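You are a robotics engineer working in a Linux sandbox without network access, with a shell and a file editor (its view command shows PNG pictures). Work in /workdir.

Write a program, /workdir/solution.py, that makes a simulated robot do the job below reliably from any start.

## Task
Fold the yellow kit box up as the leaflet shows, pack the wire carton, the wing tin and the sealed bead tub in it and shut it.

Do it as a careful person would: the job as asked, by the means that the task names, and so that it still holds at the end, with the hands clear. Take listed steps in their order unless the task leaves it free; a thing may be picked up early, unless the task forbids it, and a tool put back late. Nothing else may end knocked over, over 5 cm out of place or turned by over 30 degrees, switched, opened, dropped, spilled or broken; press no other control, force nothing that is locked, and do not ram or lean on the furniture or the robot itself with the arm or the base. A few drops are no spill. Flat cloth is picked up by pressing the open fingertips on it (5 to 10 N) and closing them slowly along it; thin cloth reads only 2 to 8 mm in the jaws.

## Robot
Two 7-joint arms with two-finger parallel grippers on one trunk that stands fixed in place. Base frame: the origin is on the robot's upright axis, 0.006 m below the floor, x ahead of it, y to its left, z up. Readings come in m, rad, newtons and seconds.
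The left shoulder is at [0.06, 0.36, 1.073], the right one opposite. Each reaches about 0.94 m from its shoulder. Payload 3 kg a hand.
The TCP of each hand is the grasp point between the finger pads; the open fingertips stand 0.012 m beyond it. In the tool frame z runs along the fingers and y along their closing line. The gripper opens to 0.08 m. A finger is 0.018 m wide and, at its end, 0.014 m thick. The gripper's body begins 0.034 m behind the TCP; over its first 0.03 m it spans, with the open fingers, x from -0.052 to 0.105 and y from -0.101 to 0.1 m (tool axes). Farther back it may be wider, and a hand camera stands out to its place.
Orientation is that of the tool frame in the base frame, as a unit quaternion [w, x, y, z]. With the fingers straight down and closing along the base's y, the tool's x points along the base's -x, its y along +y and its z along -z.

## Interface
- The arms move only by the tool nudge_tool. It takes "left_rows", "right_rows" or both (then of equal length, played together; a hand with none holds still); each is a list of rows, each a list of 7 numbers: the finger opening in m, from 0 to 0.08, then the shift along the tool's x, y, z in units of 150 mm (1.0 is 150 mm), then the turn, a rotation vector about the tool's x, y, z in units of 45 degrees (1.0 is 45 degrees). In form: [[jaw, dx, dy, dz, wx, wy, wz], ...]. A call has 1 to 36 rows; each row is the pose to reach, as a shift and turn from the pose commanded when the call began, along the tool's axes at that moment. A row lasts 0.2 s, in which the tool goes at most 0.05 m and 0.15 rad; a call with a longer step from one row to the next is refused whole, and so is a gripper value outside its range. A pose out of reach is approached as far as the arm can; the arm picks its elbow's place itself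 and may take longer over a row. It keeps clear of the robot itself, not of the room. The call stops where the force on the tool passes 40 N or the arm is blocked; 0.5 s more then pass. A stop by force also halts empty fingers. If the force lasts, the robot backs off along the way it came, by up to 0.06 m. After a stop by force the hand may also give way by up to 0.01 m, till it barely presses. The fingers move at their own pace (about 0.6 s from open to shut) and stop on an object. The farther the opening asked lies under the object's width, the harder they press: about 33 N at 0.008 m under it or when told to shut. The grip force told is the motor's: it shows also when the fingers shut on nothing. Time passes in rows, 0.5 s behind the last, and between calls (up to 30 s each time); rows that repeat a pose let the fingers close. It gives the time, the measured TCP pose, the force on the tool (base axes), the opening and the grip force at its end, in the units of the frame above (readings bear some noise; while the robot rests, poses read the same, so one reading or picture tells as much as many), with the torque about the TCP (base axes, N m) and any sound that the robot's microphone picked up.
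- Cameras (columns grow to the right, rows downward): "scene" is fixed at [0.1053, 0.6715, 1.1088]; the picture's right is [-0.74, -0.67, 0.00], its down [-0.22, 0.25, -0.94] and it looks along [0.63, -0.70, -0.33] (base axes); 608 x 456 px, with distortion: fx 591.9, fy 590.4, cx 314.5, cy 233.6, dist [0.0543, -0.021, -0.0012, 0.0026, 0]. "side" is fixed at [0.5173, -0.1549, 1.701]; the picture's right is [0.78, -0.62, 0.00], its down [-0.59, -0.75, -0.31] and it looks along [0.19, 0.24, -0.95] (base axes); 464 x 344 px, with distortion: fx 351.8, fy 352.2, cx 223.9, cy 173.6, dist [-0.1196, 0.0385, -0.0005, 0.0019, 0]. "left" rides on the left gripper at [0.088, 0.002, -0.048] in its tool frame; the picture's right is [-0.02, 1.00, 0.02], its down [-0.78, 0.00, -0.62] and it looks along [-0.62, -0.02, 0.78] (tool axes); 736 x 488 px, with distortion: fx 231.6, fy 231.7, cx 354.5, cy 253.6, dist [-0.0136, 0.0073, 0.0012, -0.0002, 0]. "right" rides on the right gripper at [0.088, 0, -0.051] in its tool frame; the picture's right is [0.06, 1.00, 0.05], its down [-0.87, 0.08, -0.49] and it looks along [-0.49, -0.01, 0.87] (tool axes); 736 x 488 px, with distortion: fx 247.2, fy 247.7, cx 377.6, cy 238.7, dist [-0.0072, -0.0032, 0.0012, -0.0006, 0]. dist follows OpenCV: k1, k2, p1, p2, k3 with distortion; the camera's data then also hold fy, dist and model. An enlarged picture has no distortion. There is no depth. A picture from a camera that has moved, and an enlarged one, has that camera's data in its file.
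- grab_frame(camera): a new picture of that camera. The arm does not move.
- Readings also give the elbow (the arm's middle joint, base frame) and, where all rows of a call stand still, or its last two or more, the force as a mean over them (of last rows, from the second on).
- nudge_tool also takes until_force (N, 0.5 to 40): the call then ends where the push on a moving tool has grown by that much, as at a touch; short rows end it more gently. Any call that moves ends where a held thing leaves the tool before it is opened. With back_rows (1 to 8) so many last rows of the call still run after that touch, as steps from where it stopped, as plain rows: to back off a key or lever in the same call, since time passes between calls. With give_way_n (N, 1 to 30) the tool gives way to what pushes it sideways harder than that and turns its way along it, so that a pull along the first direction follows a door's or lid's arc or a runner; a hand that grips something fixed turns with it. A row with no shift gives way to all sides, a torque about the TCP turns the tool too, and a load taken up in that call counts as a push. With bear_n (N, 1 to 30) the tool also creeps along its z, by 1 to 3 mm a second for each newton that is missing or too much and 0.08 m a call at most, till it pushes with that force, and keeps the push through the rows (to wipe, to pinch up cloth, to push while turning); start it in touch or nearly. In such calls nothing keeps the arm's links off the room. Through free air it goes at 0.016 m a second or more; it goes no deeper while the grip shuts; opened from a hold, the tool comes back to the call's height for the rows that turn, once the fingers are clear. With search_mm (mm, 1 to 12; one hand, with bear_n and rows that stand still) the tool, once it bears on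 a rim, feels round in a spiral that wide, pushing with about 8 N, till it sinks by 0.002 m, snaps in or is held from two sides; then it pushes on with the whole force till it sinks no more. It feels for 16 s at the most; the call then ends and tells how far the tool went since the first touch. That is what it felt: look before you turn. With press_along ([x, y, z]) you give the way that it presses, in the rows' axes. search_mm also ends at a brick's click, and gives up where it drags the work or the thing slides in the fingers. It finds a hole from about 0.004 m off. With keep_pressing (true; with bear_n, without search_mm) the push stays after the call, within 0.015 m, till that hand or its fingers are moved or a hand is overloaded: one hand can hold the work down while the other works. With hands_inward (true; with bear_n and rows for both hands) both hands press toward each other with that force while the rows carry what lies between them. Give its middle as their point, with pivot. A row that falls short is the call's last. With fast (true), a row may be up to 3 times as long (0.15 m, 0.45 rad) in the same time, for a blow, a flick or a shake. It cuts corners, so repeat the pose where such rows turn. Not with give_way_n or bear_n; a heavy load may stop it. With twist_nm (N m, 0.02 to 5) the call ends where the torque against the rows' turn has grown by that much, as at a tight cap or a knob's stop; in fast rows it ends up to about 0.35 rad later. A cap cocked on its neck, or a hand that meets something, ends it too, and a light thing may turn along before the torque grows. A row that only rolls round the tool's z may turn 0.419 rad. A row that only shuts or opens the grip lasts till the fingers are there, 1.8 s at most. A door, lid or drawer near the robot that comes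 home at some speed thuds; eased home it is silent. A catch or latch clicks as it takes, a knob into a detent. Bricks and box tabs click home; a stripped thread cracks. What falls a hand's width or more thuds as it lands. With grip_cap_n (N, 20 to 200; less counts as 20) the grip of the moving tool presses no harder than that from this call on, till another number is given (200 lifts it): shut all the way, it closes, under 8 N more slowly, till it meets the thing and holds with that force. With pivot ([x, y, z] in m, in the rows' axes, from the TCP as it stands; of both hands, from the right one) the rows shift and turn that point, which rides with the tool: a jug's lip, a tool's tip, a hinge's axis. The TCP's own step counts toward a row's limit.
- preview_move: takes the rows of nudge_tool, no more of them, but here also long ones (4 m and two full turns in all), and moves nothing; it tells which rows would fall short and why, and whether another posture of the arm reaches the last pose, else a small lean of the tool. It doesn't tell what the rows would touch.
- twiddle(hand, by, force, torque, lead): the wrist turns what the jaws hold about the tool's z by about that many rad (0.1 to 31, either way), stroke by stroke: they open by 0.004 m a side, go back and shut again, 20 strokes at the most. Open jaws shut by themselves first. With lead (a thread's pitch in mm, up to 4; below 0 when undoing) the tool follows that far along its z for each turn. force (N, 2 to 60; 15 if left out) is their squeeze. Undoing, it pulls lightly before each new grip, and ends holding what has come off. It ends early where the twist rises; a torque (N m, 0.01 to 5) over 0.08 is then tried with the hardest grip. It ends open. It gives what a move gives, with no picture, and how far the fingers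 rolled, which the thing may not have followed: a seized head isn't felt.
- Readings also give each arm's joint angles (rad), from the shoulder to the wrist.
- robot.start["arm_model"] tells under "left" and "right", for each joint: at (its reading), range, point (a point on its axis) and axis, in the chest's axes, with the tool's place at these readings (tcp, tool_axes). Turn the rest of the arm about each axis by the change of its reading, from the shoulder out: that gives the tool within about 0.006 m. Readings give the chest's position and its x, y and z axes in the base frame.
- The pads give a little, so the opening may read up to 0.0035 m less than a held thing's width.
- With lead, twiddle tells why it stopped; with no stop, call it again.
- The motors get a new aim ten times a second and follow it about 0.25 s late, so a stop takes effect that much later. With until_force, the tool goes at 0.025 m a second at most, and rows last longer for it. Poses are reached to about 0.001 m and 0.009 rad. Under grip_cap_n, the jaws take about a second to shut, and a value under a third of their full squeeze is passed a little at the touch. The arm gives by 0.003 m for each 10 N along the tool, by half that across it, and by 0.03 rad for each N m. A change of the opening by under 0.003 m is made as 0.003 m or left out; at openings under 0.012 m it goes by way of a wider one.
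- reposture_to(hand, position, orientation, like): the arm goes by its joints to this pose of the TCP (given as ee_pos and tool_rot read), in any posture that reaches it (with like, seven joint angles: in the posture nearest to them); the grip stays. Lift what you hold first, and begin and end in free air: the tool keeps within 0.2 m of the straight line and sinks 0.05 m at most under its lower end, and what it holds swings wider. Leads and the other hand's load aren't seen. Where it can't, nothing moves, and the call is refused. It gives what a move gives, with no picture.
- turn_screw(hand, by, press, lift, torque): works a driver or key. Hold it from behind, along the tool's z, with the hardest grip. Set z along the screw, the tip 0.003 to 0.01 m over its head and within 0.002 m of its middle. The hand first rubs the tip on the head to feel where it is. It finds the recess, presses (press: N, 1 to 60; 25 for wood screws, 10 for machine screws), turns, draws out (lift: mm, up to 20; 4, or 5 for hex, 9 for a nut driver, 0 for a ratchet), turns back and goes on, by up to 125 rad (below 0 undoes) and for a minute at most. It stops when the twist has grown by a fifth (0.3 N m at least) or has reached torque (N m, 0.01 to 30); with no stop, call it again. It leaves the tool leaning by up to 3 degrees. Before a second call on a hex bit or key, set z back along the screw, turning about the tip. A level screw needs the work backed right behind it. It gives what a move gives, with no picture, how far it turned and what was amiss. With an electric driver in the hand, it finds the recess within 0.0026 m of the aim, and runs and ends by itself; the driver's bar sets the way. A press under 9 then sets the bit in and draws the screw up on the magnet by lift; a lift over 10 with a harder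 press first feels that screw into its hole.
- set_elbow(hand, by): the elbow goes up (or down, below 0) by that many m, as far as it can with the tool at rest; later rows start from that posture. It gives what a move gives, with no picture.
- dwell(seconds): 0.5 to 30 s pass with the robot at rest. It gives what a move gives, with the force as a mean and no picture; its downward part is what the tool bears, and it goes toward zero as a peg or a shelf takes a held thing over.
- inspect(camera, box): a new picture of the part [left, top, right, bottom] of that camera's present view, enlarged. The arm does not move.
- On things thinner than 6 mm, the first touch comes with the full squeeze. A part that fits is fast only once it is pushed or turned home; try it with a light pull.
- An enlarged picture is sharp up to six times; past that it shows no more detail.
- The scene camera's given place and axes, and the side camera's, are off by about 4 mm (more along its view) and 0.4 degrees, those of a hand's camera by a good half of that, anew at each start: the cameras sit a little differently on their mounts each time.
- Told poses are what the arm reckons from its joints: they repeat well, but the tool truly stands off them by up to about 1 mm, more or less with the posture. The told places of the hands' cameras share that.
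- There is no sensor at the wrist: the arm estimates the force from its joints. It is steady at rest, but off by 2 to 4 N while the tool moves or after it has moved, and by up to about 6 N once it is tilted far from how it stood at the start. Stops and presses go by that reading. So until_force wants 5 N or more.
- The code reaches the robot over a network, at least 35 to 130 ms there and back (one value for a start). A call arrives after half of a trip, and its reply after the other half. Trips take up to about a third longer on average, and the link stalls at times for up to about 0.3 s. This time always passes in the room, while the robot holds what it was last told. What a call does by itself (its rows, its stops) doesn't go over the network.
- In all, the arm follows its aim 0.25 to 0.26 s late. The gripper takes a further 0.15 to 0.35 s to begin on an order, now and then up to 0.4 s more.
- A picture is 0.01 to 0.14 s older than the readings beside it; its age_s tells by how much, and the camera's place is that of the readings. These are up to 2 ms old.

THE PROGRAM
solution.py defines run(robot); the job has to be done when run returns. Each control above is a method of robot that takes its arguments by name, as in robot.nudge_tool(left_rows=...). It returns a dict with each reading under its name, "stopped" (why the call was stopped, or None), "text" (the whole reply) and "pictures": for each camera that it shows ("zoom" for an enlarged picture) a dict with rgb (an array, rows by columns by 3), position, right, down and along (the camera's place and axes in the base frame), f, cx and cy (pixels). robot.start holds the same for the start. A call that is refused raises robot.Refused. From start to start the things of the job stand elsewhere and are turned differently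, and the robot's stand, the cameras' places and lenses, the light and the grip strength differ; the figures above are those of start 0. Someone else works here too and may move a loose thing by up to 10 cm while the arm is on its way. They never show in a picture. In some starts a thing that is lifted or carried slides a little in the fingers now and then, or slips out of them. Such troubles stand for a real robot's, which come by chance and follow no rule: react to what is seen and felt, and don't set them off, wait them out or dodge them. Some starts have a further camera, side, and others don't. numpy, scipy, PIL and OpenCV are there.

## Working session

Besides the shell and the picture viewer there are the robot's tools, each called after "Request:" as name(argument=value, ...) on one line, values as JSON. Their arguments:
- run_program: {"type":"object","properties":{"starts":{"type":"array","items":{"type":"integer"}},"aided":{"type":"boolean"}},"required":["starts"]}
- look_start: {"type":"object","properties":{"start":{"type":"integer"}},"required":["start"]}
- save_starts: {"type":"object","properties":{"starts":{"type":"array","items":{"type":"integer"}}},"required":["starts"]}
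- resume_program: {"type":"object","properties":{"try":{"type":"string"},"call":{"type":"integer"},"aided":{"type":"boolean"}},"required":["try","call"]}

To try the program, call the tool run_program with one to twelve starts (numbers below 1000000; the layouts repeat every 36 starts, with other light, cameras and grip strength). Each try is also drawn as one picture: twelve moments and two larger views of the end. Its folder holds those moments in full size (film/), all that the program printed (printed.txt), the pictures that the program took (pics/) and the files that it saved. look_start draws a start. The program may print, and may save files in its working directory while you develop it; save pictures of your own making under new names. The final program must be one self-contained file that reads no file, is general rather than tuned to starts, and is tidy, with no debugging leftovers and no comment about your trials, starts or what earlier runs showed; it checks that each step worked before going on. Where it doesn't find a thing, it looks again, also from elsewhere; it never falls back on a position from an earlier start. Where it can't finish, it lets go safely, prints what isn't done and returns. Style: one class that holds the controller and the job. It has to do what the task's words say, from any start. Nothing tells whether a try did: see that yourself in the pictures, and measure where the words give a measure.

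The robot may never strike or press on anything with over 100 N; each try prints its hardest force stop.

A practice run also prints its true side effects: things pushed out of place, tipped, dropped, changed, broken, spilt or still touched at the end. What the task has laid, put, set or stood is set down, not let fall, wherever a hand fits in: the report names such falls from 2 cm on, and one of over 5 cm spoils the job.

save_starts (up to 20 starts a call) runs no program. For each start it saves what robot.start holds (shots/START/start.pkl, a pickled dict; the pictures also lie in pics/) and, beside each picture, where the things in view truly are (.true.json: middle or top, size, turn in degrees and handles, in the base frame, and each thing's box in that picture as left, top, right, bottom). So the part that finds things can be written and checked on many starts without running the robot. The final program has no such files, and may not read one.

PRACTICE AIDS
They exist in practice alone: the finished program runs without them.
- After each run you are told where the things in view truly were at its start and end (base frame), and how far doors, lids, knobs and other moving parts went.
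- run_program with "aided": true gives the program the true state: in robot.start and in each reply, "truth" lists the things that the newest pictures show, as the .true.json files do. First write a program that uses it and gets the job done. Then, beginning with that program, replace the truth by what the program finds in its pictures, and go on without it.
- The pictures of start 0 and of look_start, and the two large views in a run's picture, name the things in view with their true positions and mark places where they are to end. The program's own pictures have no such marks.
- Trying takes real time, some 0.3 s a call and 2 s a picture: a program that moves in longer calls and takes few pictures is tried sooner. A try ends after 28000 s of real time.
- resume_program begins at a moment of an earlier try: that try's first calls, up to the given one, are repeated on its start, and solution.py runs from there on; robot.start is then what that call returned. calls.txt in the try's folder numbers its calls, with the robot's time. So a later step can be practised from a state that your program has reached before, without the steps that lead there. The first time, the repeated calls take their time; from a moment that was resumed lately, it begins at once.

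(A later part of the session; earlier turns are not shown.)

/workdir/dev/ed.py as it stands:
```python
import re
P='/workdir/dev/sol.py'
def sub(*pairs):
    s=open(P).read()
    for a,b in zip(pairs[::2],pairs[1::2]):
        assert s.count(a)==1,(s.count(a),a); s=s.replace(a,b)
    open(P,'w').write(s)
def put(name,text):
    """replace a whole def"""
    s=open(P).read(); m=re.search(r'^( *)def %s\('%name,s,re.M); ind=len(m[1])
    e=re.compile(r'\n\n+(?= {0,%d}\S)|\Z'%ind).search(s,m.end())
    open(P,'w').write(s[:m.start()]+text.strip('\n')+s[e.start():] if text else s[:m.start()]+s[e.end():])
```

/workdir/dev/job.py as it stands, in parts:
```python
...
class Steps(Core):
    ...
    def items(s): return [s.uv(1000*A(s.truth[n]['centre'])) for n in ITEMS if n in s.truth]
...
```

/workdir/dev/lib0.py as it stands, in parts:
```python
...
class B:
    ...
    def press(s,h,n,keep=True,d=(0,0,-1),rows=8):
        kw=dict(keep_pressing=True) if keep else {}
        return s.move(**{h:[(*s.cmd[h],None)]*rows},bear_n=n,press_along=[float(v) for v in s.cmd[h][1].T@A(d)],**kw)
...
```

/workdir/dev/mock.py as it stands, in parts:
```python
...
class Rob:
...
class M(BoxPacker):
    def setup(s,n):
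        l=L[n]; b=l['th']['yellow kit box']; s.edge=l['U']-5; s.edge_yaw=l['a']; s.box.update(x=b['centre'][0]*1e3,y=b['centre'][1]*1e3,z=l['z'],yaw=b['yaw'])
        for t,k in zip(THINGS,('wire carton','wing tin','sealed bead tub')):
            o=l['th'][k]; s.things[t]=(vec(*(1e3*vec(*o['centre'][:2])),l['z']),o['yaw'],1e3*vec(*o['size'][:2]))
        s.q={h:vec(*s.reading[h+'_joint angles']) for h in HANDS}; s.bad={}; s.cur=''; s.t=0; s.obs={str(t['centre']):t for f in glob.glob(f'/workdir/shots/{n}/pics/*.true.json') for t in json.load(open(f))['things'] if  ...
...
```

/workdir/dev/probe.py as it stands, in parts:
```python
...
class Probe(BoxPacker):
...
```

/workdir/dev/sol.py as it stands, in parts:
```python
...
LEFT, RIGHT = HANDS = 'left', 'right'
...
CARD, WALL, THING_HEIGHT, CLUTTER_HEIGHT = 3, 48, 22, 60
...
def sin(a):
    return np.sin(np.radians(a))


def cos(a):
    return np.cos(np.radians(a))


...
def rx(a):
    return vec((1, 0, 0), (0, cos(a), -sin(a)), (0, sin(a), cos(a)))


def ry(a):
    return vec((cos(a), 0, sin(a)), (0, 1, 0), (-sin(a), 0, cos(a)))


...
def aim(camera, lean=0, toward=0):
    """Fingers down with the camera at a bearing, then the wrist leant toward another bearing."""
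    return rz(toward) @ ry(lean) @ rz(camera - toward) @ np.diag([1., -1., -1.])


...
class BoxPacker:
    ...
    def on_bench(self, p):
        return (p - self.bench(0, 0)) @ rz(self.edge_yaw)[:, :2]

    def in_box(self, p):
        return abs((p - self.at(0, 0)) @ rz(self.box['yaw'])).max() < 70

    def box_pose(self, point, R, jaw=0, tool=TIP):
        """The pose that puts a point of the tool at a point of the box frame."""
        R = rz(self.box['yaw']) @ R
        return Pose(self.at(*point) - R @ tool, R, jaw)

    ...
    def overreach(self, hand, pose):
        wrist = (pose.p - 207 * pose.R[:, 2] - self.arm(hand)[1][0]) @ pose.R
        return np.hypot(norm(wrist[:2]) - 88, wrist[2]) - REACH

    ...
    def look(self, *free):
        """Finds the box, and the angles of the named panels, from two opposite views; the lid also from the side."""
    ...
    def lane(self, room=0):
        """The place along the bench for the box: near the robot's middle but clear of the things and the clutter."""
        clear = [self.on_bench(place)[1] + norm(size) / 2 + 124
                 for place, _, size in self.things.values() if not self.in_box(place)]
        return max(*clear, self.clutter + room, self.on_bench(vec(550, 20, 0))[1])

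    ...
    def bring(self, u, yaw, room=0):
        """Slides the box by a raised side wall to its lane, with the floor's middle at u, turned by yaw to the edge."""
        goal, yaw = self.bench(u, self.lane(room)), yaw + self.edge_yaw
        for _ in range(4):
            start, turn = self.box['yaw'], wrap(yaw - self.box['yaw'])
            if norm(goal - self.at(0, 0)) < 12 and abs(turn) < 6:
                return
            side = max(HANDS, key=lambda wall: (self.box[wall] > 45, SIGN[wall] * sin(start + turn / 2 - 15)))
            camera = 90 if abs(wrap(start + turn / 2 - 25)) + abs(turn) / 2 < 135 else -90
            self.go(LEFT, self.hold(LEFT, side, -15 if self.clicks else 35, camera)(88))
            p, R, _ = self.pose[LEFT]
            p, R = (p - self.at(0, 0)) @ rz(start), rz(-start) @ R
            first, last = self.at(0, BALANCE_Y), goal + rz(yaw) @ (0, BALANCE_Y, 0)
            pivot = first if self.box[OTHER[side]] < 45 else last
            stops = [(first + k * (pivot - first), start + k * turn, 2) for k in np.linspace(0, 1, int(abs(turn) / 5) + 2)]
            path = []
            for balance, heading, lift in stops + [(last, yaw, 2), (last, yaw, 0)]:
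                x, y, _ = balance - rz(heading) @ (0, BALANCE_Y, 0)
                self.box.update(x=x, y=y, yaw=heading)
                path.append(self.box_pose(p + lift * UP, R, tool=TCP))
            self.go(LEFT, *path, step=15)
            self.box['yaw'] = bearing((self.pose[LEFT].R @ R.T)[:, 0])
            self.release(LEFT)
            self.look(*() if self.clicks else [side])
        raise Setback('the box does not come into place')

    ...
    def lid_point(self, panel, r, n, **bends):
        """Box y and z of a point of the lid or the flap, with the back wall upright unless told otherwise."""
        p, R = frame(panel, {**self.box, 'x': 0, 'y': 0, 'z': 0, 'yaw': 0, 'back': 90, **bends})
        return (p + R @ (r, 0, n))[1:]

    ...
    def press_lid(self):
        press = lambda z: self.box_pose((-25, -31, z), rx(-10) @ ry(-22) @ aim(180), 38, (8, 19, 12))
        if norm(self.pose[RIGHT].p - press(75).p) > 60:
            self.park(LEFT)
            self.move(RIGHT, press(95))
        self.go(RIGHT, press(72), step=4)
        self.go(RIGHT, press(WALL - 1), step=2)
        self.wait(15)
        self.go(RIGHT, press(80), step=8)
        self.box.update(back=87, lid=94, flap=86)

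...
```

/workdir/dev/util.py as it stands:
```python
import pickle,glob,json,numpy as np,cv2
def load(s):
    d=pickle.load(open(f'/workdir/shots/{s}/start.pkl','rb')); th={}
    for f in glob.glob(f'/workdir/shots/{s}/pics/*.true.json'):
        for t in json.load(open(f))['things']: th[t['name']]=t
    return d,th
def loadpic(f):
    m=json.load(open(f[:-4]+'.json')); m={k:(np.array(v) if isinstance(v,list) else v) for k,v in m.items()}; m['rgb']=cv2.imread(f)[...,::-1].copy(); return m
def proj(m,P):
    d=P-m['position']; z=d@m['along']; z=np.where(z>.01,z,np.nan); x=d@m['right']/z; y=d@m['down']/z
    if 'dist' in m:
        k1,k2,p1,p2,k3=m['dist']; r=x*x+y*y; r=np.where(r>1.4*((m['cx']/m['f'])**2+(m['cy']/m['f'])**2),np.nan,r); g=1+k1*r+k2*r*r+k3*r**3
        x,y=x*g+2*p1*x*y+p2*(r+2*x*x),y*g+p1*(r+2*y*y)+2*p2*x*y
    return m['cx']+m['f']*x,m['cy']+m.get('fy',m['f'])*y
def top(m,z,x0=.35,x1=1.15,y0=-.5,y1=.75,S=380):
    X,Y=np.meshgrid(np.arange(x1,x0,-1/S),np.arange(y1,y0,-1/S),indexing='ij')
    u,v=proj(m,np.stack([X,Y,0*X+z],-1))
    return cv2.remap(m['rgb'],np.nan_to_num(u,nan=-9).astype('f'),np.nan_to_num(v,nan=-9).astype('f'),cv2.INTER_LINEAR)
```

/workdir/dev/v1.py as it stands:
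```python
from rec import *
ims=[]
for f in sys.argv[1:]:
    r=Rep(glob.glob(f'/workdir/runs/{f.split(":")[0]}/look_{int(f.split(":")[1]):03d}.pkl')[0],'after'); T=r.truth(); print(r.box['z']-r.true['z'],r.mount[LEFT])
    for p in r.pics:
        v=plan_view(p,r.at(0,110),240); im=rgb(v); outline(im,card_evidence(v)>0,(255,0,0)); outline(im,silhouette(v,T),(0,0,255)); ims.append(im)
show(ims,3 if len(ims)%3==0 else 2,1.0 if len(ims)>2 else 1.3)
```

```bash
cd /workdir/dev && time python3 mock.py 2>&1 | tail -30 | sed 's/ \[/\n[/g'
```

```text
[0] ears:lsing=-8 ears:rsing=-5 tuck_flap:rfar=45 tuck_flap:rFAIL=22 press_lid:rFAIL=15 press_lid:rfar=35
[1] ears:lsing=-6 ears:r tin=-10 pack:lunch=-9 swing_lid:rfar=8 tuck_flap:rFAIL=74 tuck_flap:rfar=111 tuck_flap:rlim4=1 tuck_flap:lfar=33 tuck_flap:lFAIL=18 park:lFAIL=10 park:lfar=27 park:lq3=12 press_lid:rFAIL=68 press_lid:rfar=104 press_lid:rlim4=1 park:rFAIL=46 park:rfar=80 park:rlim4=1
[2] ears:lsing=-3 ears:rsing=0 pack:runch=0
[3] ears:lsing=-5 ears:rsing=-4 pack:runch=0 pack:lunch=0 carry:lunch=-2 wings:rlim5=5 wings:rfar=67 wings:rFAIL=87 wings:rsing=-7 wings:rq3=13 wings:rlim2=10 both:rFAIL=78 both:rlim2=10 both:rq3=12 park:rFAIL=144 park:rlim2=10 park:rq3=14 tuck_flap:rfar=25 tuck_flap:rFAIL=9 press_lid:rfar=16 press_lid:rFAIL=121 press_lid:rlim4=10 press_lid:rlim2=10
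[4] ears:lsing=0 ears:rsing=-6 pack:runch=-1
[5] hold:lsing=-7 ears:lsing=0 ears:rsing=0 pack:runch=-5
[6] hold:lsing=-1 ears:llim4=5 ears:lsing=-7 park:llim4=0 ears:rrton=-9 pack:lunch=-9 wings:lfar=17 wings:rFAIL=238 wings:rlim5=10 wings:rq3=17 wings:rlim2=10 both:rlim2=10 both:rq3=16 wings:rspin=6 wings:rsing=0 wings:rfar=171 both:rFAIL=958 both:rspin=6 both:rnear=598 park:rFAIL=521 park:rlim2=10 swing_lid:rfar=16 swing_lid:rlim2=0 tuck_flap:rsing=-2 tuck_flap:rFAIL=81 tuck_flap:rfar=120 tuck_flap:rlim4=1 tuck_flap:lspin=6 tuck_flap:lFAIL=23 tuck_flap:lfar=39 park:lFAIL=18 park:lfar=33 park:lq3=13 press_lid:rFAIL=75 press_lid:rfar=113 press_lid:rlim4=1 park:rfar=89 park:rlim4=1
[7] hold:lsing=-6 ears:lsing=-3 ears:rsing=-1 pack:runch=-1 hover:gap=-6 pack:lunch=-5 wings:rlim5=5 wings:rFAIL=1357 wings:rfar=58 wings:rlim4=10 wings:rlim2=10 wings:rspin=26 wings:rlim1=10 wings:rq3=26 wings:rnear=910 both:rspin=13 both:rFAIL=972 both:rlim1=10 both:rq3=27 park:rspin=12 park:rFAIL=948 park:rlim1=10 park:rq3=21 tuck_flap:rfar=17 press_lid:rfar=7
[8] ears:lsing=-1 ears:rrton=-4 ears:rsing=-5 pack:runch=-2 pack:rfar=11 carry:rfar=7
[9] ears:lsing=-1 ears:rsing=-1 pack:runch=0 swing_lid:runch=-10
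[10] ears:lsing=-1 ears:rsing=-1 hold:lsing=-8 pack:runch=-1 tuck_flap:rfar=24 tuck_flap:rFAIL=3 press_lid:rfar=14 press_lid:rFAIL=111 press_lid:rlim4=10 press_lid:rlim2=10 park:rFAIL=133 park:rlim2=10
[11] ears:lsing=0 ears:r tub=-3 ears:rsing=0 pack:runch=0
[12] ears:lsing=-5 ears:rsing=-1 pack:runch=0
[13] ears:lsing=-8 ears:rsing=-4 pack:runch=0 tuck_flap:rfar=35 tuck_flap:rFAIL=17 press_lid:rFAIL=9 press_lid:rfar=25
[14] ears:lsing=-5 ears:rsing=-1 pack:runch=0 wings:rlim5=5 wings:rFAIL=1113 wings:rfar=55 wings:rlim4=10 wings:rlim2=10 wings:rspin=19 wings:rlim1=10 wings:rq3=27 wings:rnear=919 both:rspin=11 both:rFAIL=1048 both:rlim1=10 both:rnear=918 both:rq3=27 park:rspin=9 park:rFAIL=1006 park:rlim1=10 park:rq3=26 tuck_flap:rfar=14
[15] hold:lsing=-6 ears:lsing=0 steepen:runch=-10 ears:rrton=-4 ears:runch=-4 ears:rsing=-5 pack:runch=0 carry:runch=0 tuck_flap:rfar=43 tuck_flap:rFAIL=17 tuck_flap:rlim4=3 press_lid:rFAIL=28 press_lid:rfar=34 press_lid:rlim4=10 park:rFAIL=55 park:rlim4=10
[16] hold:lsing=-8 ears:lsing=-1 ears:rrton=-7 ears:rsing=-1 back:lspin=5 pack:runch=0
[17] ears:lsing=-3 ears:rsing=-7 tuck_flap:rfar=23 tuck_flap:rFAIL=7 press_lid:rfar=14 press_lid:rFAIL=131 press_lid:rlim4=10 press_lid:rlim2=10 park:rFAIL=152 park:rlim2=10
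[18] ears:lsing=-3 ears:rsing=-1 pack:runch=-6
[19] ears:lsing=-3 ears:rsing=-2 pack:runch=0 pack:lunch=-7 wings:rlim5=5 wings:rspin=5 wings:rFAIL=88 wings:rfar=53 wings:rq3=13 wings:rsing=-7 wings:rlim2=10 both:rFAIL=80 both:rlim2=10 both:rq3=12 park:rFAIL=94 park:rlim2=10 park:rq3=14 tuck_flap:rfar=12 
real	0m21.103s
user	0m38.719s
sys	0m0.122s
```

```bash
cd /workdir && sed -n '/# Shutting/,/# The job/p' dev/sol_061.py; grep -n 'def bring_for_lid' -A3 dev/sol_061.py; for s in 1 3 6; do echo "--- $s"; tail -14 runs/061_start$s/log.txt | cut -c1-200; done
```

```text
    # Shutting

    def lid_point(self, panel, r, n, **bends):
        """Box y and z of a point of the lid or the flap, with the back wall upright unless told otherwise."""
        p, R = frame(panel, {**self.box, 'x': 0, 'y': 0, 'z': 0, 'yaw': 0, 'back': 90, **bends})
        return (p + R @ (r, 0, n))[1:]

    def shut(self):
        self.bring_for_lid(238)
        self.park(LEFT)
        thumb = lambda z: self.box_pose((-68, -35, z), ry(-70) @ aim(0), tool=(-9, 0, 12))
        self.move(RIGHT, thumb(58))
        self.go(RIGHT, thumb(35), step=2.5)

        def rod(back, lid, x=45, r=95):
            gap = 1.5 + 9 * abs(cos(back + lid)) + 18 * abs(sin(back + lid))
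            return self.box_pose((x, *self.lid_point('lid', r, -gap, back=back, lid=lid)), ry(80) @ aim(180))

        self.move(LEFT, rod(35, 0, 110))
        self.go(LEFT, *(rod(a, 0) for a in sweep(35, 90, 5)), *(rod(90, a) for a in sweep(0, 50, 4)), step=15)
        self.go(RIGHT, self.shifted(RIGHT, 12), self.shifted(RIGHT, 12, 50))
        self.go(LEFT, rod(90, 55, r=92), rod(90, 60, r=90), rod(90, 64, r=88), step=4)
        self.box.update(back=90, lid=64)
        self.tuck()

    def tuck(self):
        """One finger bends the flap in while the other bears on the lid. The left hand backs the box meanwhile."""
        def straddle(lid, flap, dy=0, dz=0):
            lean = np.degrees(np.arcsin((21 * sin(flap) - 1.5 * cos(flap) + 1.5) / 38)) + lid - 90
            y, z = self.lid_point('flap', 21, -1.5, lid=lid, flap=flap)
            return self.box_pose((0, y + dy, z + dz), rx(lean) @ ry(-18) @ aim(180), 38, (8, -19, 12))

        self.move(RIGHT, straddle(66, 50, 0, 25))
        self.go(RIGHT, straddle(66, 50), step=5)
        self.go(LEFT, self.shifted(LEFT, 12), self.shifted(LEFT, 12, 70))
        backing = lambda y: self.box_pose((0, y, 38), rx(-18) @ ry(15) @ aim(90), tool=(-9, 0, 12))
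        self.park(LEFT)
        self.move(LEFT, backing(170))
        self.go(LEFT, backing(95))
        self.go(LEFT, backing(73), step=5)
        self.go(RIGHT, *(straddle(66, a) for a in range(50, 106, 5)), *(straddle(a, 105) for a in range(66, 78)),
                straddle(77, 105), straddle(77, 105, -7, 1), step=4)
        self.go(LEFT, backing(150))
        self.park(LEFT)
        _, y, z = (self.pose[RIGHT].p + self.pose[RIGHT].R @ (8, 19, 12) - self.at(0, 0)) @ rz(self.box['yaw'])
        press = lambda z: self.box_pose((0, y, z), rx(-10) @ ry(-18) @ aim(180), 38, (8, 19, 12))
        self.go(RIGHT, press(z), step=4)
        self.go(RIGHT, press(WALL), step=2)
        self.wait(15)
        self.go(RIGHT, press(80), step=8)
        self.box.update(back=87, lid=93, flap=86)

    # The job
748:    def bring_for_lid(self, room=0):
749-        self.bring(max(70, 615 - self.bench(0, self.lane(room))[0]), 66 - self.edge_yaw, room)
750-
751-    # Packing
--- 1
 491 spot
 494 spot carton [-0.1 -1.6] 1 [-3. -2.]
 504 spot carton [-0.4  1.4] 2 [-4. -2.] tub [ 181.4 -208.1] 12 [-7.  1.]
 518 look 643,192,66 err 1.7 -1.0 0.0 ba=40/40
== 518 t=1000 fold the wings in
 539 look 650,110,66 err 1.1 -0.8 0.2
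 583 look 665,124,66 err 2.1 -0.3 -0.2 ba=42/42 fl=48/45 lw=98/97 rw=98/98
== 583 t=1134 shut the lid
 599 look 642,198,66 err 1.7 -1.2 0.0
 ! 622 shut:848 tuck r F7 o38.3 e9 right hand out of reach, approached as far as the arm can: row 23 (row 23: the arm is stretched; short by 0.003 m and 0.017 rad)
 SETBACK 622 ['shut:848', 'tuck:865'] out of reach
 636 look 638,199,62 err -6.3 2.8 0.0 ba=106/86 li=80/80 fl=48/91
END 636 t=1237
  x=644 y=196 z=742 ya=62 le=90 lbe=91 in=98 lfe=90 lw=97 ba=86 ri=89 rbe=90 fr=89 li=80 to=81 rfe=90 rw=98 fl=91
--- 3
 425 spot carton [0.2 1.7] -0 [-2. -2.]
 433 spot carton [0.6 2.2] -1 [-2. -1.]
 ! 437 pack:819 go r F1 o45.0 g16 e3 stopped in row 7 (right hand): the force on the tool changed by as much as was asked; the commanded pose now l
 447 look 615,33,66 err -1.0 -0.2 -0.2 ba=40/39
== 447 t=879 fold the wings in
 468 look 614,17,66 err -1.5 -1.0 0.0
 512 look 625,27,65 err -0.0 -0.5 0.2 ba=40/41 fl=48/46 lw=94/97 rw=96/98
== 512 t=1015 shut the lid
 528 look 615,54,66 err -0.0 -1.2 0.0
 ! 549 shut:848 tuck l F3 o0.0 e13 left hand out of reach, approached as far as the arm can: row 3 (row 3: the arm would meet the other arm; short by 0.013 m and 0.0
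 SETBACK 549 ['shut:848', 'tuck:863'] out of reach
 563 look 463,162,59 err -155.0 94.8 0.6 ba=163/50 li=13/37
END 563 t=1114
  x=618 y=67 z=744 ya=58 lw=97 lbe=93 li=37 fl=46 ba=50 le=89 rw=98 ri=89 rbe=97 fr=89 to=81 lfe=90 rfe=90 in=98
--- 6
 445 spot tin [-0.1 -0.9] 1 [0. 3.]
 455 spot
 460 spot tin [-0.3 -1.2] 0 [0. 3.]
 470 spot
 484 look 616,141,66 err 2.3 -2.1 0.0 ba=40/40
== 484 t=974 fold the wings in
 505 look 614,86,66 err 2.3 -1.5 0.0
 ! 532 fold_wings:737 go r F4 o30.2 e12 stopped in row 3 (left hand): the held thing left the tool; the commanded pose is now the measured one
 549 look 629,99,66 err 4.3 -2.0 0.6 ba=43/42 fl=43/45 lw=102/97 rw=98/95
== 549 t=1110 shut the lid
 565 look 614,173,66 err 4.2 -1.9 -0.2
 603 look 620,171,63 err 3.2 -1.4 -0.4 ba=84/87 li=94/94
END 603 t=1237
  x=617 y=172 z=750 ya=63 lbe=89 lw=96 le=90 ba=87 li=94 fl=85 rbe=90 ri=89 fr=89 rw=94 to=80 rfe=90 lfe=90 in=98
```

```bash
cd /workdir/dev && cat > t9.py <<'E'
from mock import *
m=M(Rob()); m.setup(1)
def straddle(lid,flap,x,side,dy=0,dz=0,cam=180):
    lean=np.degrees(np.arcsin((21*sin(flap)-1.5*cos(flap)+1.5)/38))+lid-90
    y,z=m.lid_point('flap',21,-1.5,lid=lid,flap=flap)
    return m.box_pose((x,y+dy,z+dz),rx(lean)@ry(side)@aim(cam),38,(8,-19,12))
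for X,Y in ((642,198),(614,173),(615,54),(620,240)):
  for yaw in (66,56,46,76,86):
    m.box.update(x=X,y=Y,yaw=yaw,z=742)
    print(X,Y,yaw,[[round(m.overreach(RIGHT,straddle(l,f,x,s))) for l,f in ((66,50),(66,90),(77,105))] for x,s in ((0,-18),(-25,-22),(-25,-18),(25,-18),(0,-22),(0,-30))])
E
python3 t9.py
```

```text
642 198 66 [[-7, 5, 25], [-40, -28, -8], [-29, -17, 4], [15, 27, 46], [-18, -6, 13], [-36, -27, -8]]
642 198 56 [[-19, -11, 3], [-54, -47, -32], [-43, -35, -20], [4, 12, 26], [-31, -23, -9], [-50, -44, -30]]
642 198 46 [[-31, -27, -18], [-67, -63, -54], [-56, -52, -43], [-6, -2, 6], [-42, -39, -30], [-62, -59, -50]]
642 198 76 [[6, 22, 47], [-23, -7, 18], [-14, 3, 29], [26, 42, 66], [-4, 12, 36], [-21, -8, 16]]
642 198 86 [[19, 40, 69], [-5, 14, 44], [3, 23, 54], [36, 56, 85], [11, 30, 59], [-4, 13, 40]]
614 173 66 [[-44, -32, -12], [-77, -65, -45], [-66, -54, -33], [-22, -10, 9], [-55, -43, -24], [-74, -64, -45]]
614 173 56 [[-57, -49, -34], [-92, -84, -69], [-81, -72, -57], [-33, -25, -11], [-68, -60, -46], [-87, -81, -67]]
614 173 46 [[-68, -64, -55], [-104, -100, -91], [-93, -89, -79], [-43, -40, -31], [-80, -76, -67], [-99, -96, -87]]
614 173 76 [[-31, -15, 10], [-60, -44, -19], [-51, -34, -8], [-12, 4, 29], [-41, -26, -1], [-58, -45, -21]]
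614 173 86 [[-18, 2, 32], [-43, -23, 7], [-34, -14, 17], [-1, 19, 48], [-26, -7, 22], [-41, -24, 4]]
615 54 66 [[-111, -95, -71], [-141, -125, -101], [-131, -115, -90], [-90, -75, -52], [-121, -106, -82], [-138, -125, -102]]
615 54 56 [[-124, -112, -93], [-157, -146, -126], [-146, -134, -114], [-101, -90, -71], [-134, -124, -105], [-153, -144, -126]]
615 54 46 [[-136, -129, -115], [-171, -164, -150], [-160, -152, -138], [-112, -105, -91], [-147, -140, -126], [-166, -160, -147]]
615 54 76 [[-98, -78, -49], [-123, -104, -74], [-115, -95, -65], [-80, -61, -32], [-106, -88, -59], [-121, -105, -78]]
615 54 86 [[-84, -61, -28], [-105, -82, -49], [-98, -74, -40], [-70, -47, -15], [-91, -69, -36], [-104, -84, -53]]
620 240 66 [[3, 14, 32], [-30, -20, -2], [-19, -8, 10], [26, 37, 54], [-8, 3, 20], [-27, -18, -1]]
620 240 56 [[-9, -2, 10], [-44, -38, -25], [-33, -26, -13], [15, 22, 34], [-20, -14, -2], [-40, -34, -23]]
620 240 46 [[-20, -17, -10], [-56, -54, -46], [-45, -42, -35], [5, 8, 14], [-31, -29, -22], [-51, -49, -41]]
620 240 76 [[16, 31, 54], [-14, 0, 24], [-4, 11, 35], [37, 51, 74], [6, 20, 43], [-12, 1, 22]]
620 240 86 [[30, 48, 77], [3, 22, 50], [12, 31, 60], [48, 66, 94], [21, 39, 66], [5, 20, 47]]
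```

```bash
cd /workdir/dev && python3 - <<'E'
from ed import *
sub("""        clear = [self.on_bench(place)[1] + norm(size) / 2 + 124
                 for place, _, size in self.things.values() if not self.in_box(place)]""",
"""        clear = [self.on_bench(place)[1] + norm(size) / 2 + 124 for thing, (place, _, size) in self.things.items()
                 if thing not in self.packed and not self.in_box(place)]""")
E
G='tuck|press|swing|park' python3 mock.py 2>&1 | sed 's/ \[/\n[/g'; G='wings|both' python3 mock.py 2>&1 | sed 's/ \[/\n[/g' | awk 'NF>1'
```

```text
[0] 
[1] 
[2] 
[3] swing_lid:runch=-10
[4] 
[5] 
[6] park:llim4=0
[7] swing_lid:runch=-8
[8] 
[9] swing_lid:runch=-10
[10] 
[11] 
[12] 
[13] 
[14] swing_lid:runch=-5
[15] 
[16] 
[17] 
[18] 
[19]  
```

```bash
cd /workdir && dev/B state=061_start1:583
```

```text
(no output)
```

Request:
resume_program(try="061_start1", call=583, aided=true)

```text
start 1: the program ran to its end; ended at 1264 s after 62 calls; force stops 0; side effects: none; picture: runs/062_start1/film.png
truly, at the start (base frame, m): yellow kit box middle [0.721, 0.296, 0.743], turned -4.0 degrees; wire carton middle [0.768, 0.046, 0.751], turned -94.0 degrees; yellow kit box inside top [0.721, 0.298, 0.745], turned -4.0 degrees; wing tin middle [0.652, 0.069, 0.75], turned 55.0 degrees; sealed bead tub middle [0.643, -0.022, 0.752], turned 75.0 degrees; round punch middle [0.669, -0.119, 0.77], turned -69.0 degrees; round punch middle [0.71, -0.103, 0.77], turned -69.0 degrees; round punch middle [0.751, -0.087, 0.77], turned -69.0 degrees; punch stand middle [0.772, -0.079, 0.749], turned -69.0 degrees; round punch middle [0.792, -0.071, 0.77], turned -69.0 degrees; round punch middle [0.833, -0.055, 0.77], turned -69.0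 degrees; guide plate middle [0.677, -0.342, 0.749], turned -80.0 degrees; yellow kit box left side middle [0.622, 0.304, 0.743], turned to -0.0 degrees (shut 90.0, open 0.0); yellow kit box left back ear middle [0.63, 0.397, 0.743], turned to 0.0 degrees (shut 90.0, open 0.0); yellow kit box inner wall middle [0.71, 0.151, 0.743], turned to 0.0 degrees (shut 90.0, open 0.0); yellow kit box left front ear middle [0.615, 0.207, 0.743], turned to -0.0 degrees (shut 90.0, open 0.0)
truly, at the end (base frame, m): yellow kit box middle [0.647, 0.198, 0.743], turned 60.0 degrees; yellow kit box right side middle [0.685, 0.265, 0.766], turned to 89.5 degrees (shut 90.0, open 0.0); yellow kit box right lid wing middle [0.677, 0.261, 0.769], turned to 96.5 degrees (shut 90.0, open 0.0); yellow kit box lid middle [0.641, 0.201, 0.786], turned to 94.6 degrees (shut 90.0, open 0.0); yellow kit box wall top middle [0.706, 0.164, 0.789], turned to 80.9 degrees (shut 90.0, open 0.0); yellow kit box lid flap middle [0.699, 0.168, 0.766], turned to 85.0 degrees (shut 90.0, open 0.0); yellow kit box inner wall middle [0.703, 0.166, 0.767], turned to 98.1 degrees (shut 90.0, open 0.0); yellow kit box front wall middle [0.709, 0.162, 0.766], turned to 89.4 degrees (shut 90.0, open 0.0); yellow kit box back wall middle [0.584, 0.234, 0.766], turned to 87.4 degrees (shut 90.0, open 0.0); yellow kit box left lid wing middle [0.608, 0.139, 0.769], turned to 96.2 degrees (shut 90.0, open 0.0); yellow kit box left side middle [0.609, 0.131, 0.766], turned to 89.7 degrees (shut 90.0, open 0.0); box leaflet middle [1.008, 0.32, 0.874], turned -88.0 degrees; round punch middle [0.669, -0.119, 0.77], turned -69.0 degrees; guide plate middle [0.677, -0.342, 0.749], turned -80.0 degrees; round punch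 middle [0.71, -0.103, 0.77], turned -69.0 degrees; round punch middle [0.751, -0.087, 0.77], turned -69.0 degrees
truly, parts that move: yellow kit box left side turns from 90 (shut) to 0 (open) degrees: -0 at the start, -0 to 119.9 on the way, 89.7 at the end; yellow kit box left back ear turns from 90 (shut) to 0 (open) degrees: 0 at the start, 0 to 157.8 on the way, 89.4 at the end; yellow kit box inner wall turns from 90 (shut) to 0 (open) degrees: 0 at the start, -0.6 to 106.7 on the way, 98.1 at the end; yellow kit box left front ear turns from 90 (shut) to 0 (open) degrees: -0 at the start, -0 to 147.4 on the way, 89.6 at the end; yellow kit box left lid wing turns from 90 (shut) to 0 (open) degrees: 0 at the start, -1.7 to 161.8 on the way, 96.2 at the end; yellow kit box back wall turns from 90 (shut) to 0 (open) degrees: -0 at the start, -2 to 90.7 on the way, 87.4 at the end; yellow kit box right side turns from 90 (shut) to 0 (open) degrees: -0 at the start, -0 to 134.5 on the way, 89.5 at the end; yellow kit box right back ear turns from 90 (shut) to 0 (open) degrees: 0 at the start, 0 to 160.8 on the way, 89.6 at the end
```

```bash
cd /workdir && cat runs/062_start1/log.txt runs/062_start1/printed.txt | cut -c1-220; dev/F 062_start1 600 645 | cut -c1-120; ls runs/062_start1/*.pkl; python3 dev/v1.py 062_start1:$(ls runs/062_start1/look_*.pkl | tail -1 | sed 's/.*_//;s/.pkl//')
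```

```text
== 583 t=1134 shut the lid
 599 look 642,198,66 err 1.7 -1.2 0.0
 643 look 650,198,62 err 2.7 -0.2 2.0 ba=87/87 li=94/95
END 643 t=1264
  x=647 y=198 z=742 ya=60 fl=85 lw=96 rw=96 li=95 lbe=89 to=81 rbe=90 le=90 ba=87 ri=90 in=98 rfe=90 fr=89 lfe=90
600 shut:877 swing_lid l F1 o80.1  
601 shut:877 swing_lid r F3 o0.0 e0  
602 shut:877 swing_lid r F3 o0.0  
603 shut:877 swing_lid r F4 o0.0 e0  
604 shut:877 swing_lid r F15 o0.0 e7  
605 shut:877 swing_lid l F3 o0.0 e0  
606 shut:877 swing_lid l F3 o0.0  
607 shut:877 swing_lid l F3 o0.0 e0  
608 shut:877 swing_lid l F3 o0.0 e1  x=646 ya=63 li=46
609 shut:877 swing_lid r F2 o0.0 e1  li=43 ba=91
610 shut:877 swing_lid l F2 o0.0 e1  li=58
611 shut:878 tuck_flap r F3 o38.1 e0  
612 shut:878 tuck_flap r F3 o38.1  
613 shut:878 tuck_flap r F2 o38.1 e0  
614 shut:878 tuck_flap r F3 o38.1 e1  ya=60 fl=51 li=66
615 shut:878 tuck_flap l F3 o0.0 e0  
616 shut:878 tuck_flap l F3 o0.0 e1  
617 shut:878 tuck_flap l F3 o0.0  
618 shut:878 tuck_flap l F2 o0.0 e0  
619 shut:878 tuck_flap l F3 o0.0 e0  
620 shut:878 tuck_flap l F2 o0.0  
621 shut:878 tuck_flap l F1 o0.0 e0  
622 shut:878 tuck_flap l F3 o0.0 e1  
623 shut:878 tuck_flap l F1 o0.0 e0  
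624 shut:878 tuck_flap r F4 o38.1 e1  y=196 fl=91 li=81 lbe=89 rbe=89 ba=86
625 shut:878 tuck_flap l F2 o0.0 e0  
626 shut:878 tuck_flap l F2 o0.0 e1  
627 shut:878 tuck_flap l F3 o0.0  x=649
628 shut:878 tuck_flap l F3 o0.0 e0  
629 shut:879 press_lid r F1 o38.1 e1  
630 shut:879 press_lid r F3 o37.8 e0  fl=85 li=94
631 shut:879 press_lid   
632 shut:879 press_lid r F1 o38.1 e0  
633 look:1025 look r F1 o38.1 e1  
634 look:1025 look r F2 o38.1  
635 look:1025 look l F3 o0.0  
636 look:1025 look l F3 o80.1 e1  
637 look:1025 look   
638 look:1025 look l F1 o80.1  
639 look:1025 look l F1 o80.1 e1  
640 look:1025 look   
641 look:1025 look l F2 o80.1  
642 look:1025 look l F2 o80.1 e0  
643 look:1025 look   
runs/062_start1/look_599.pkl
runs/062_start1/look_643.pkl
runs/062_start1/state_583.pkl
2.400261632828915e-05 [-1.3 -0.4  0. ]
```

View /workdir/pics/m.png

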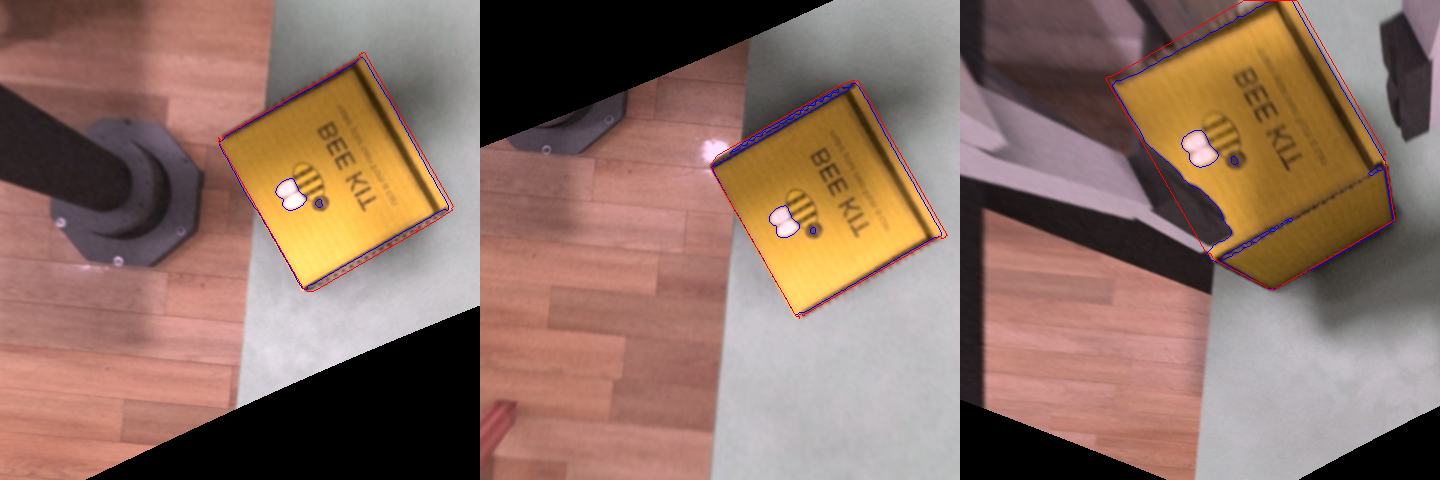

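```bash
cd /workdir/dev && python3 - <<'E'
from ed import *
sub("press(WALL - 1)","press(WALL + 1)")
E
cd .. && dev/B state=061_start3:512
```

```text
(no output)
```

Request:
resume_program(try="061_start3", call=512, aided=true)

```text
start 3: the program ran to its end; ended at 1147 s after 62 calls; force stops 0; side effects: none; picture: runs/063_start3/film.png
truly, at the start (base frame, m): yellow kit box middle [0.677, 0.138, 0.745], turned 31.0 degrees; wire carton middle [0.755, -0.138, 0.753], turned 71.0 degrees; yellow kit box inside top [0.676, 0.14, 0.747], turned 31.0 degrees; wing tin middle [0.616, -0.046, 0.752], turned 16.0 degrees; sealed bead tub middle [0.658, -0.123, 0.753], turned -164.0 degrees; yellow kit box left lid wing middle [0.506, 0.254, 0.745], turned to 0.0 degrees (shut 90.0, open 0.0); yellow kit box left back ear middle [0.544, 0.169, 0.745], turned to 0.0 degrees (shut 90.0, open 0.0); yellow kit box lid middle [0.584, 0.296, 0.745], turned to -0.0 degrees (shut 90.0, open 0.0); yellow kit box lid flap middle [0.541, 0.369, 0.745], turned to 0.0 degrees (shut 90.0, open 0.0); round punch middle [0.651, -0.218, 0.775], turned -92.0 degrees; round punch middle [0.603, -0.216, 0.775], turned -92.0 degrees; yellow kit box back wall middle [0.629, 0.22, 0.745], turned to -0.0 degrees (shut 90.0, open 0.0); round punch middle [0.699, -0.219, 0.775], turned -92.0 degrees; round punch middle [0.746, -0.221, 0.775], turned -92.0 degrees; yellow kit box left side middle [0.591, 0.088, 0.745], turned to 0.0 degrees (shut 90.0, open 0.0); punch stand middle [0.722, -0.22, 0.752], turned -92.0 degrees
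truly, at the end (base frame, m): yellow kit box middle [0.62, 0.053, 0.745], turned 61.0 degrees; yellow kit box inside top [0.618, 0.054, 0.747], turned 61.0 degrees; yellow kit box right side middle [0.657, 0.12, 0.768], turned to 89.3 degrees (shut 90.0, open 0.0); yellow kit box right lid wing middle [0.649, 0.117, 0.772], turned to 96.5 degrees (shut 90.0, open 0.0); yellow kit box right back ear middle [0.584, 0.131, 0.768], turned to 89.5 degrees (shut 90.0, open 0.0); yellow kit box lid middle [0.613, 0.057, 0.789], turned to 93.5 degrees (shut 90.0, open 0.0); yellow kit box wall top middle [0.68, 0.02, 0.791], turned to 81.0 degrees (shut 90.0, open 0.0); yellow kit box lid flap middle [0.672, 0.024, 0.77], turned to 86.1 degrees (shut 90.0, open 0.0); yellow kit box inner wall middle [0.676, 0.022, 0.769], turned to 98.0 degrees (shut 90.0, open 0.0); yellow kit box front wall middle [0.683, 0.019, 0.768], turned to 89.4 degrees (shut 90.0, open 0.0); yellow kit box back wall middle [0.556, 0.088, 0.768], turned to 87.3 degrees (shut 90.0, open 0.0); yellow kit box left lid wing middle [0.582, -0.006, 0.772], turned to 96.4 degrees (shut 90.0, open 0.0); yellow kit box left side middle [0.583, -0.014, 0.768], turned to 89.5 degrees (shut 90.0, open 0.0); box leaflet middle [0.956, 0.2, 0.876], turned -86.0 degrees; round punch middle [0.603, -0.216, 0.775], turned -92.0 degrees; round punch middle [0.651, -0.218, 0.775], turned -92.0 degrees
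truly, parts that move: yellow kit box left lid wing turns from 90 (shut) to 0 (open) degrees: 0 at the start, -1.1 to 162.3 on the way, 96.4 at the end; yellow kit box left back ear turns from 90 (shut) to 0 (open) degrees: 0 at the start, 0 to 156.7 on the way, 89.4 at the end; yellow kit box lid turns from 90 (shut) to 0 (open) degrees: -0 at the start, -2.6 to 93.5 on the way, 93.5 at the end; yellow kit box lid flap turns from 90 (shut) to 0 (open) degrees: 0 at the start, -2.7 to 91.4 on the way, 86.1 at the end; yellow kit box back wall turns from 90 (shut) to 0 (open) degrees: -0 at the start, -1.9 to 90.7 on the way, 87.3 at the end; yellow kit box left side turns from 90 (shut) to 0 (open) degrees: 0 at the start, 0 to 120.2 on the way, 89.5 at the end; yellow kit box right lid wing turns from 90 (shut) to 0 (open) degrees: 0 at the start, 0 to 162.6 on the way, 96.5 at the end; yellow kit box right side turns from 90 (shut) to 0 (open) degrees: -0 at the start, -0 to 134.5 on the way, 89.3 at the end
```

```bash
cd /workdir && cat runs/063_start3/log.txt runs/063_start3/printed.txt | cut -c1-220; dev/F 063_start3 529 600 | grep = | cut -c1-120; dev/B state=061_start3:563 box="'x':618,'y':67,'yaw':58,'back':50,'lid':37"
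```

```text
== 512 t=1015 shut the lid
 528 look 615,54,66 err -0.0 -0.2 0.0
 572 look 623,54,62 err 3.0 0.8 1.0 ba=87/87 li=94/94
END 572 t=1146
  x=620 y=53 z=744 ya=61 fl=86 lw=96 rw=96 li=94 to=81 lbe=89 rbe=90 le=90 ba=87 ri=89 rfe=90 in=98 fr=89 lfe=90
537 shut:877 swing_lid l F9 o0.0 e1  x=619 li=46
538 shut:877 swing_lid r F4 o0.0 e1  ba=91
539 shut:877 swing_lid l F9 o0.0 e0  li=60
543 shut:878 tuck_flap r F3 o38.0 e1  fl=52 li=65
551 shut:878 tuck_flap l F3 o0.0 e1  fl=50
552 shut:878 tuck_flap l F5 o0.0 e0  ya=62
553 shut:878 tuck_flap r F2 o38.2 e1  fl=91 li=81 lbe=89 rbe=89 ba=86
559 shut:879 press_lid r F5 o37.7 e1  fl=86 li=93
```

Request:
resume_program(try="061_start3", call=563, aided=true)

```text
start 3: the program ran to its end; ended at 1248 s after 63 calls; force stops 0; side effects: none; picture: runs/064_start3/film.png
truly, at the start (base frame, m): yellow kit box middle [0.677, 0.138, 0.745], turned 31.0 degrees; wire carton middle [0.755, -0.138, 0.753], turned 71.0 degrees; yellow kit box inside top [0.676, 0.14, 0.747], turned 31.0 degrees; wing tin middle [0.616, -0.046, 0.752], turned 16.0 degrees; sealed bead tub middle [0.658, -0.123, 0.753], turned -164.0 degrees; yellow kit box left lid wing middle [0.506, 0.254, 0.745], turned to 0.0 degrees (shut 90.0, open 0.0); yellow kit box left back ear middle [0.544, 0.169, 0.745], turned to 0.0 degrees (shut 90.0, open 0.0); yellow kit box lid middle [0.584, 0.296, 0.745], turned to -0.0 degrees (shut 90.0, open 0.0); yellow kit box lid flap middle [0.541, 0.369, 0.745], turned to 0.0 degrees (shut 90.0, open 0.0); round punch middle [0.651, -0.218, 0.775], turned -92.0 degrees; round punch middle [0.603, -0.216, 0.775], turned -92.0 degrees; yellow kit box back wall middle [0.629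, 0.22, 0.745], turned to -0.0 degrees (shut 90.0, open 0.0); round punch middle [0.699, -0.219, 0.775], turned -92.0 degrees; round punch middle [0.746, -0.221, 0.775], turned -92.0 degrees; yellow kit box left side middle [0.591, 0.088, 0.745], turned to 0.0 degrees (shut 90.0, open 0.0); punch stand middle [0.722, -0.22, 0.752], turned -92.0 degrees
truly, at the end (base frame, m): yellow kit box middle [0.61, 0.055, 0.745], turned 65.0 degrees; yellow kit box inside top [0.608, 0.056, 0.747], turned 65.0 degrees; yellow kit box right side middle [0.642, 0.124, 0.768], turned to 89.3 degrees (shut 90.0, open 0.0); yellow kit box right lid wing middle [0.635, 0.12, 0.772], turned to 96.5 degrees (shut 90.0, open 0.0); yellow kit box right back ear middle [0.57, 0.131, 0.768], turned to 89.6 degrees (shut 90.0, open 0.0); yellow kit box lid middle [0.603, 0.058, 0.789], turned to 93.7 degrees (shut 90.0, open 0.0); yellow kit box wall top middle [0.671, 0.026, 0.791], turned to 81.0 degrees (shut 90.0, open 0.0); yellow kit box lid flap middle [0.664, 0.029, 0.77], turned to 85.9 degrees (shut 90.0, open 0.0); yellow kit box inner wall middle [0.668, 0.027, 0.769], turned to 98.0 degrees (shut 90.0, open 0.0); yellow kit box front wall middle [0.674, 0.024, 0.768], turned to 89.4 degrees (shut 90.0, open 0.0); yellow kit box back wall middle [0.544, 0.086, 0.768], turned to 87.3 degrees (shut 90.0, open 0.0); yellow kit box left lid wing middle [0.575, -0.006, 0.772], turned to 96.4 degrees (shut 90.0, open 0.0); yellow kit box left side middle [0.577, -0.014, 0.768], turned to 89.3 degrees (shut 90.0, open 0.0); round punch middle [0.603, -0.216, 0.775], turned -92.0 degrees; box leaflet middle [0.956, 0.2, 0.876], turned -86.0 degrees; round punch middle [0.651, -0.218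, 0.775], turned -92.0 degrees
truly, parts that move: yellow kit box left lid wing turns from 90 (shut) to 0 (open) degrees: 0 at the start, 0 to 97.4 on the way, 96.4 at the end; yellow kit box left back ear turns from 90 (shut) to 0 (open) degrees: 0 at the start, 0 to 94.3 on the way, 89.4 at the end; yellow kit box lid turns from 90 (shut) to 0 (open) degrees: -0 at the start, -0 to 93.7 on the way, 93.7 at the end; yellow kit box lid flap turns from 90 (shut) to 0 (open) degrees: 0 at the start, 0 to 91.4 on the way, 85.9 at the end; yellow kit box back wall turns from 90 (shut) to 0 (open) degrees: -0 at the start, -0 to 90.7 on the way, 87.3 at the end; yellow kit box left side turns from 90 (shut) to 0 (open) degrees: 0 at the start, 0 to 90.4 on the way, 89.3 at the end; yellow kit box right lid wing turns from 90 (shut) to 0 (open) degrees: 97.6 at the start, 96.5 to 111.1 on the way, 96.5 at the end; yellow kit box wall top turns from 90 (shut) to 0 (open) degrees: 81 at the start, 81 to 81 on the way, 81 at the end
```

```bash
cd /workdir && cat runs/064_start3/log.txt runs/064_start3/printed.txt | cut -c1-220; dev/F 064_start3 529 700 | grep = | cut -c1-120
```

```text
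== 563 t=1114 shut the lid
 579 look 606,55,70 err -7.0 1.0 3.0
 624 look 610,55,66 err 0.0 0.0 1.0 ba=87/87 li=94/94
END 624 t=1248
  x=610 y=55 z=744 ya=65 fl=86 li=94 lw=96 rw=96 to=81 lbe=89 rbe=90 ba=87 le=89 ri=89 in=98 fr=89 lfe=90
564 shut:877 swing_lid l F1 o39.8 e0  x=616 y=54 z=744 ya=64 fl=46 li=37 lw=97 rw=98 to=81 lbe=94 rbe=97 ba=49 le=89 ri=
565 shut:877 swing_lid l F1 o39.8  in=98 fr=89 lfe=90
568 shut:877 swing_lid l F1 o3.0 g28 e0  y=67 ya=59 rw=111
570 shut:877 swing_lid l F2 o3.0 g26 e1  x=613 y=55 ya=66
571 shut:877 swing_lid l F2 o30.0 e0  rw=103
572 shut:877 swing_lid l F1 o30.0 e0  rw=98
589 shut:877 swing_lid l F8 o0.0 e0  li=55
590 shut:877 swing_lid r F4 o0.0 e1  ba=82
591 shut:877 swing_lid l F8 o0.0 e0  li=66
592 shut:878 tuck_flap r F5 o38.0 e1  ba=85
595 shut:878 tuck_flap r F3 o38.0 e1  fl=51 li=71 rbe=94
605 shut:878 tuck_flap r F2 o38.0 e1  fl=91 li=82 lbe=89 rbe=89
611 shut:879 press_lid r F4 o37.7 e1  x=610 fl=87 li=93
```

```bash
cd /workdir/dev && python3 - <<'E'
from ed import *
sub("self.look(*() if self.clicks else [side])","self.look(*(panel for panel in (side, 'lid') if 0 < self.box[panel] != 90))")
E
cat > extra.py <<'E'
_s = Probe.survey
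def survey(s):
    _s(s); s.last_seen.update(back=42, lid=0); s.look('back', 'lid')
Probe.survey = survey
E
cd .. && dev/B state=061_start1:636 box="'x':642,'y':198,'yaw':66,'back':50,'lid':37" extra
```

```text
(no output)
```

Request:
resume_program(try="061_start1", call=636, aided=true)

```text
start 1: the program ran to its end; ended at 1304 s after 32 calls; force stops 0; side effects: none; picture: runs/065_start1/film.png
truly, at the start (base frame, m): yellow kit box middle [0.721, 0.296, 0.743], turned -4.0 degrees; wire carton middle [0.768, 0.046, 0.751], turned -94.0 degrees; yellow kit box inside top [0.721, 0.298, 0.745], turned -4.0 degrees; wing tin middle [0.652, 0.069, 0.75], turned 55.0 degrees; sealed bead tub middle [0.643, -0.022, 0.752], turned 75.0 degrees; round punch middle [0.669, -0.119, 0.77], turned -69.0 degrees; round punch middle [0.71, -0.103, 0.77], turned -69.0 degrees; round punch middle [0.751, -0.087, 0.77], turned -69.0 degrees; punch stand middle [0.772, -0.079, 0.749], turned -69.0 degrees; round punch middle [0.792, -0.071, 0.77], turned -69.0 degrees; round punch middle [0.833, -0.055, 0.77], turned -69.0 degrees; guide plate middle [0.677, -0.342, 0.749], turned -80.0 degrees; yellow kit box left side middle [0.622, 0.304, 0.743], turned to -0.0 degrees (shut 90.0, open 0.0); yellow kit box left back ear middle [0.63, 0.397, 0.743], turned to 0.0 degrees (shut 90.0, open 0.0); yellow kit box inner wall middle [0.71, 0.151, 0.743], turned to 0.0 degrees (shut 90.0, open 0.0); yellow kit box left front ear middle [0.615, 0.207, 0.743], turned to -0.0 degrees (shut 90.0, open 0.0)
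truly, at the end (base frame, m): yellow kit box middle [0.642, 0.197, 0.743], turned 62.0 degrees; yellow kit box right side middle [0.678, 0.265, 0.766], turned to 89.2 degrees (shut 90.0, open 0.0); yellow kit box right lid wing middle [0.671, 0.261, 0.771], turned to 96.5 degrees (shut 90.0, open 0.0); yellow kit box lid middle [0.636, 0.2, 0.788], turned to 93.2 degrees (shut 90.0, open 0.0); yellow kit box wall top middle [0.703, 0.165, 0.789], turned to 80.9 degrees (shut 90.0, open 0.0); yellow kit box lid flap middle [0.695, 0.169, 0.769], turned to 86.4 degrees (shut 90.0, open 0.0); yellow kit box inner wall middle [0.699, 0.167, 0.767], turned to 98.1 degrees (shut 90.0, open 0.0); yellow kit box front wall middle [0.705, 0.163, 0.766], turned to 89.4 degrees (shut 90.0, open 0.0); yellow kit box back wall middle [0.578, 0.231, 0.766], turned to 87.2 degrees (shut 90.0, open 0.0); yellow kit box left lid wing middle [0.605, 0.137, 0.771], turned to 96.1 degrees (shut 90.0, open 0.0); yellow kit box left side middle [0.606, 0.129, 0.766], turned to 89.6 degrees (shut 90.0, open 0.0); box leaflet middle [1.008, 0.32, 0.874], turned -88.0 degrees; round punch middle [0.669, -0.119, 0.77], turned -69.0 degrees; guide plate middle [0.677, -0.342, 0.749], turned -80.0 degrees; round punch middle [0.71, -0.103, 0.77], turned -69.0 degrees; round punch middle [0.751, -0.087, 0.77], turned -69.0 degrees
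truly, parts that move: yellow kit box left side turns from 90 (shut) to 0 (open) degrees: -0 at the start, -0 to 90 on the way, 89.6 at the end; yellow kit box left back ear turns from 90 (shut) to 0 (open) degrees: 0 at the start, 0 to 93.6 on the way, 89.4 at the end; yellow kit box inner wall turns from 90 (shut) to 0 (open) degrees: 0 at the start, 0 to 98.1 on the way, 98.1 at the end; yellow kit box left front ear turns from 90 (shut) to 0 (open) degrees: -0 at the start, -0 to 89.6 on the way, 89.6 at the end; yellow kit box lid flap turns from 90 (shut) to 0 (open) degrees: 45.2 at the start, 45.2 to 97.5 on the way, 86.4 at the end; yellow kit box left lid wing turns from 90 (shut) to 0 (open) degrees: 97.1 at the start, 96.1 to 97.1 on the way, 96.1 at the end; yellow kit box right lid wing turns from 90 (shut) to 0 (open) degrees: 97.6 at the start, 96.5 to 97.6 on the way, 96.5 at the end; yellow kit box lid turns from 90 (shut) to 0 (open) degrees: 0.5 at the start, 0.4 to 93.2 on the way, 93.2 at the end
```

```bash
cd /workdir && cat runs/065_start1/log.txt runs/065_start1/printed.txt | cut -c1-220; dev/F 065_start1 529 900 | grep = | cut -c1-120
```

```text
 646 look 650,190,58 err 6.0 -6.0 -4.0 ba=75/86 li=90/80 fl=48/91
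== 646 t=1256 shut the lid
 666 look 642,198,62 err 0.0 1.0 0.0 ba=90/87 li=94/93
END 666 t=1304
  x=642 y=197 z=742 ya=62 li=93 fl=86 lw=96 rw=96 ba=87 to=81 lbe=89 rbe=90 le=90 ri=89 in=98 fr=89 lfe=90
637 survey:1068 look l F2 o80.1  x=644 y=196 z=742 ya=62 li=80 fl=91 lw=97 rw=98 ba=86 to=81 lbe=91 rbe=90 le=90 ri=89 i
643 survey:1068 look l F2 o80.1  fr=89 lfe=90
653 shut:879 press_lid r F4 o38.3 e1  li=93 fl=87
```

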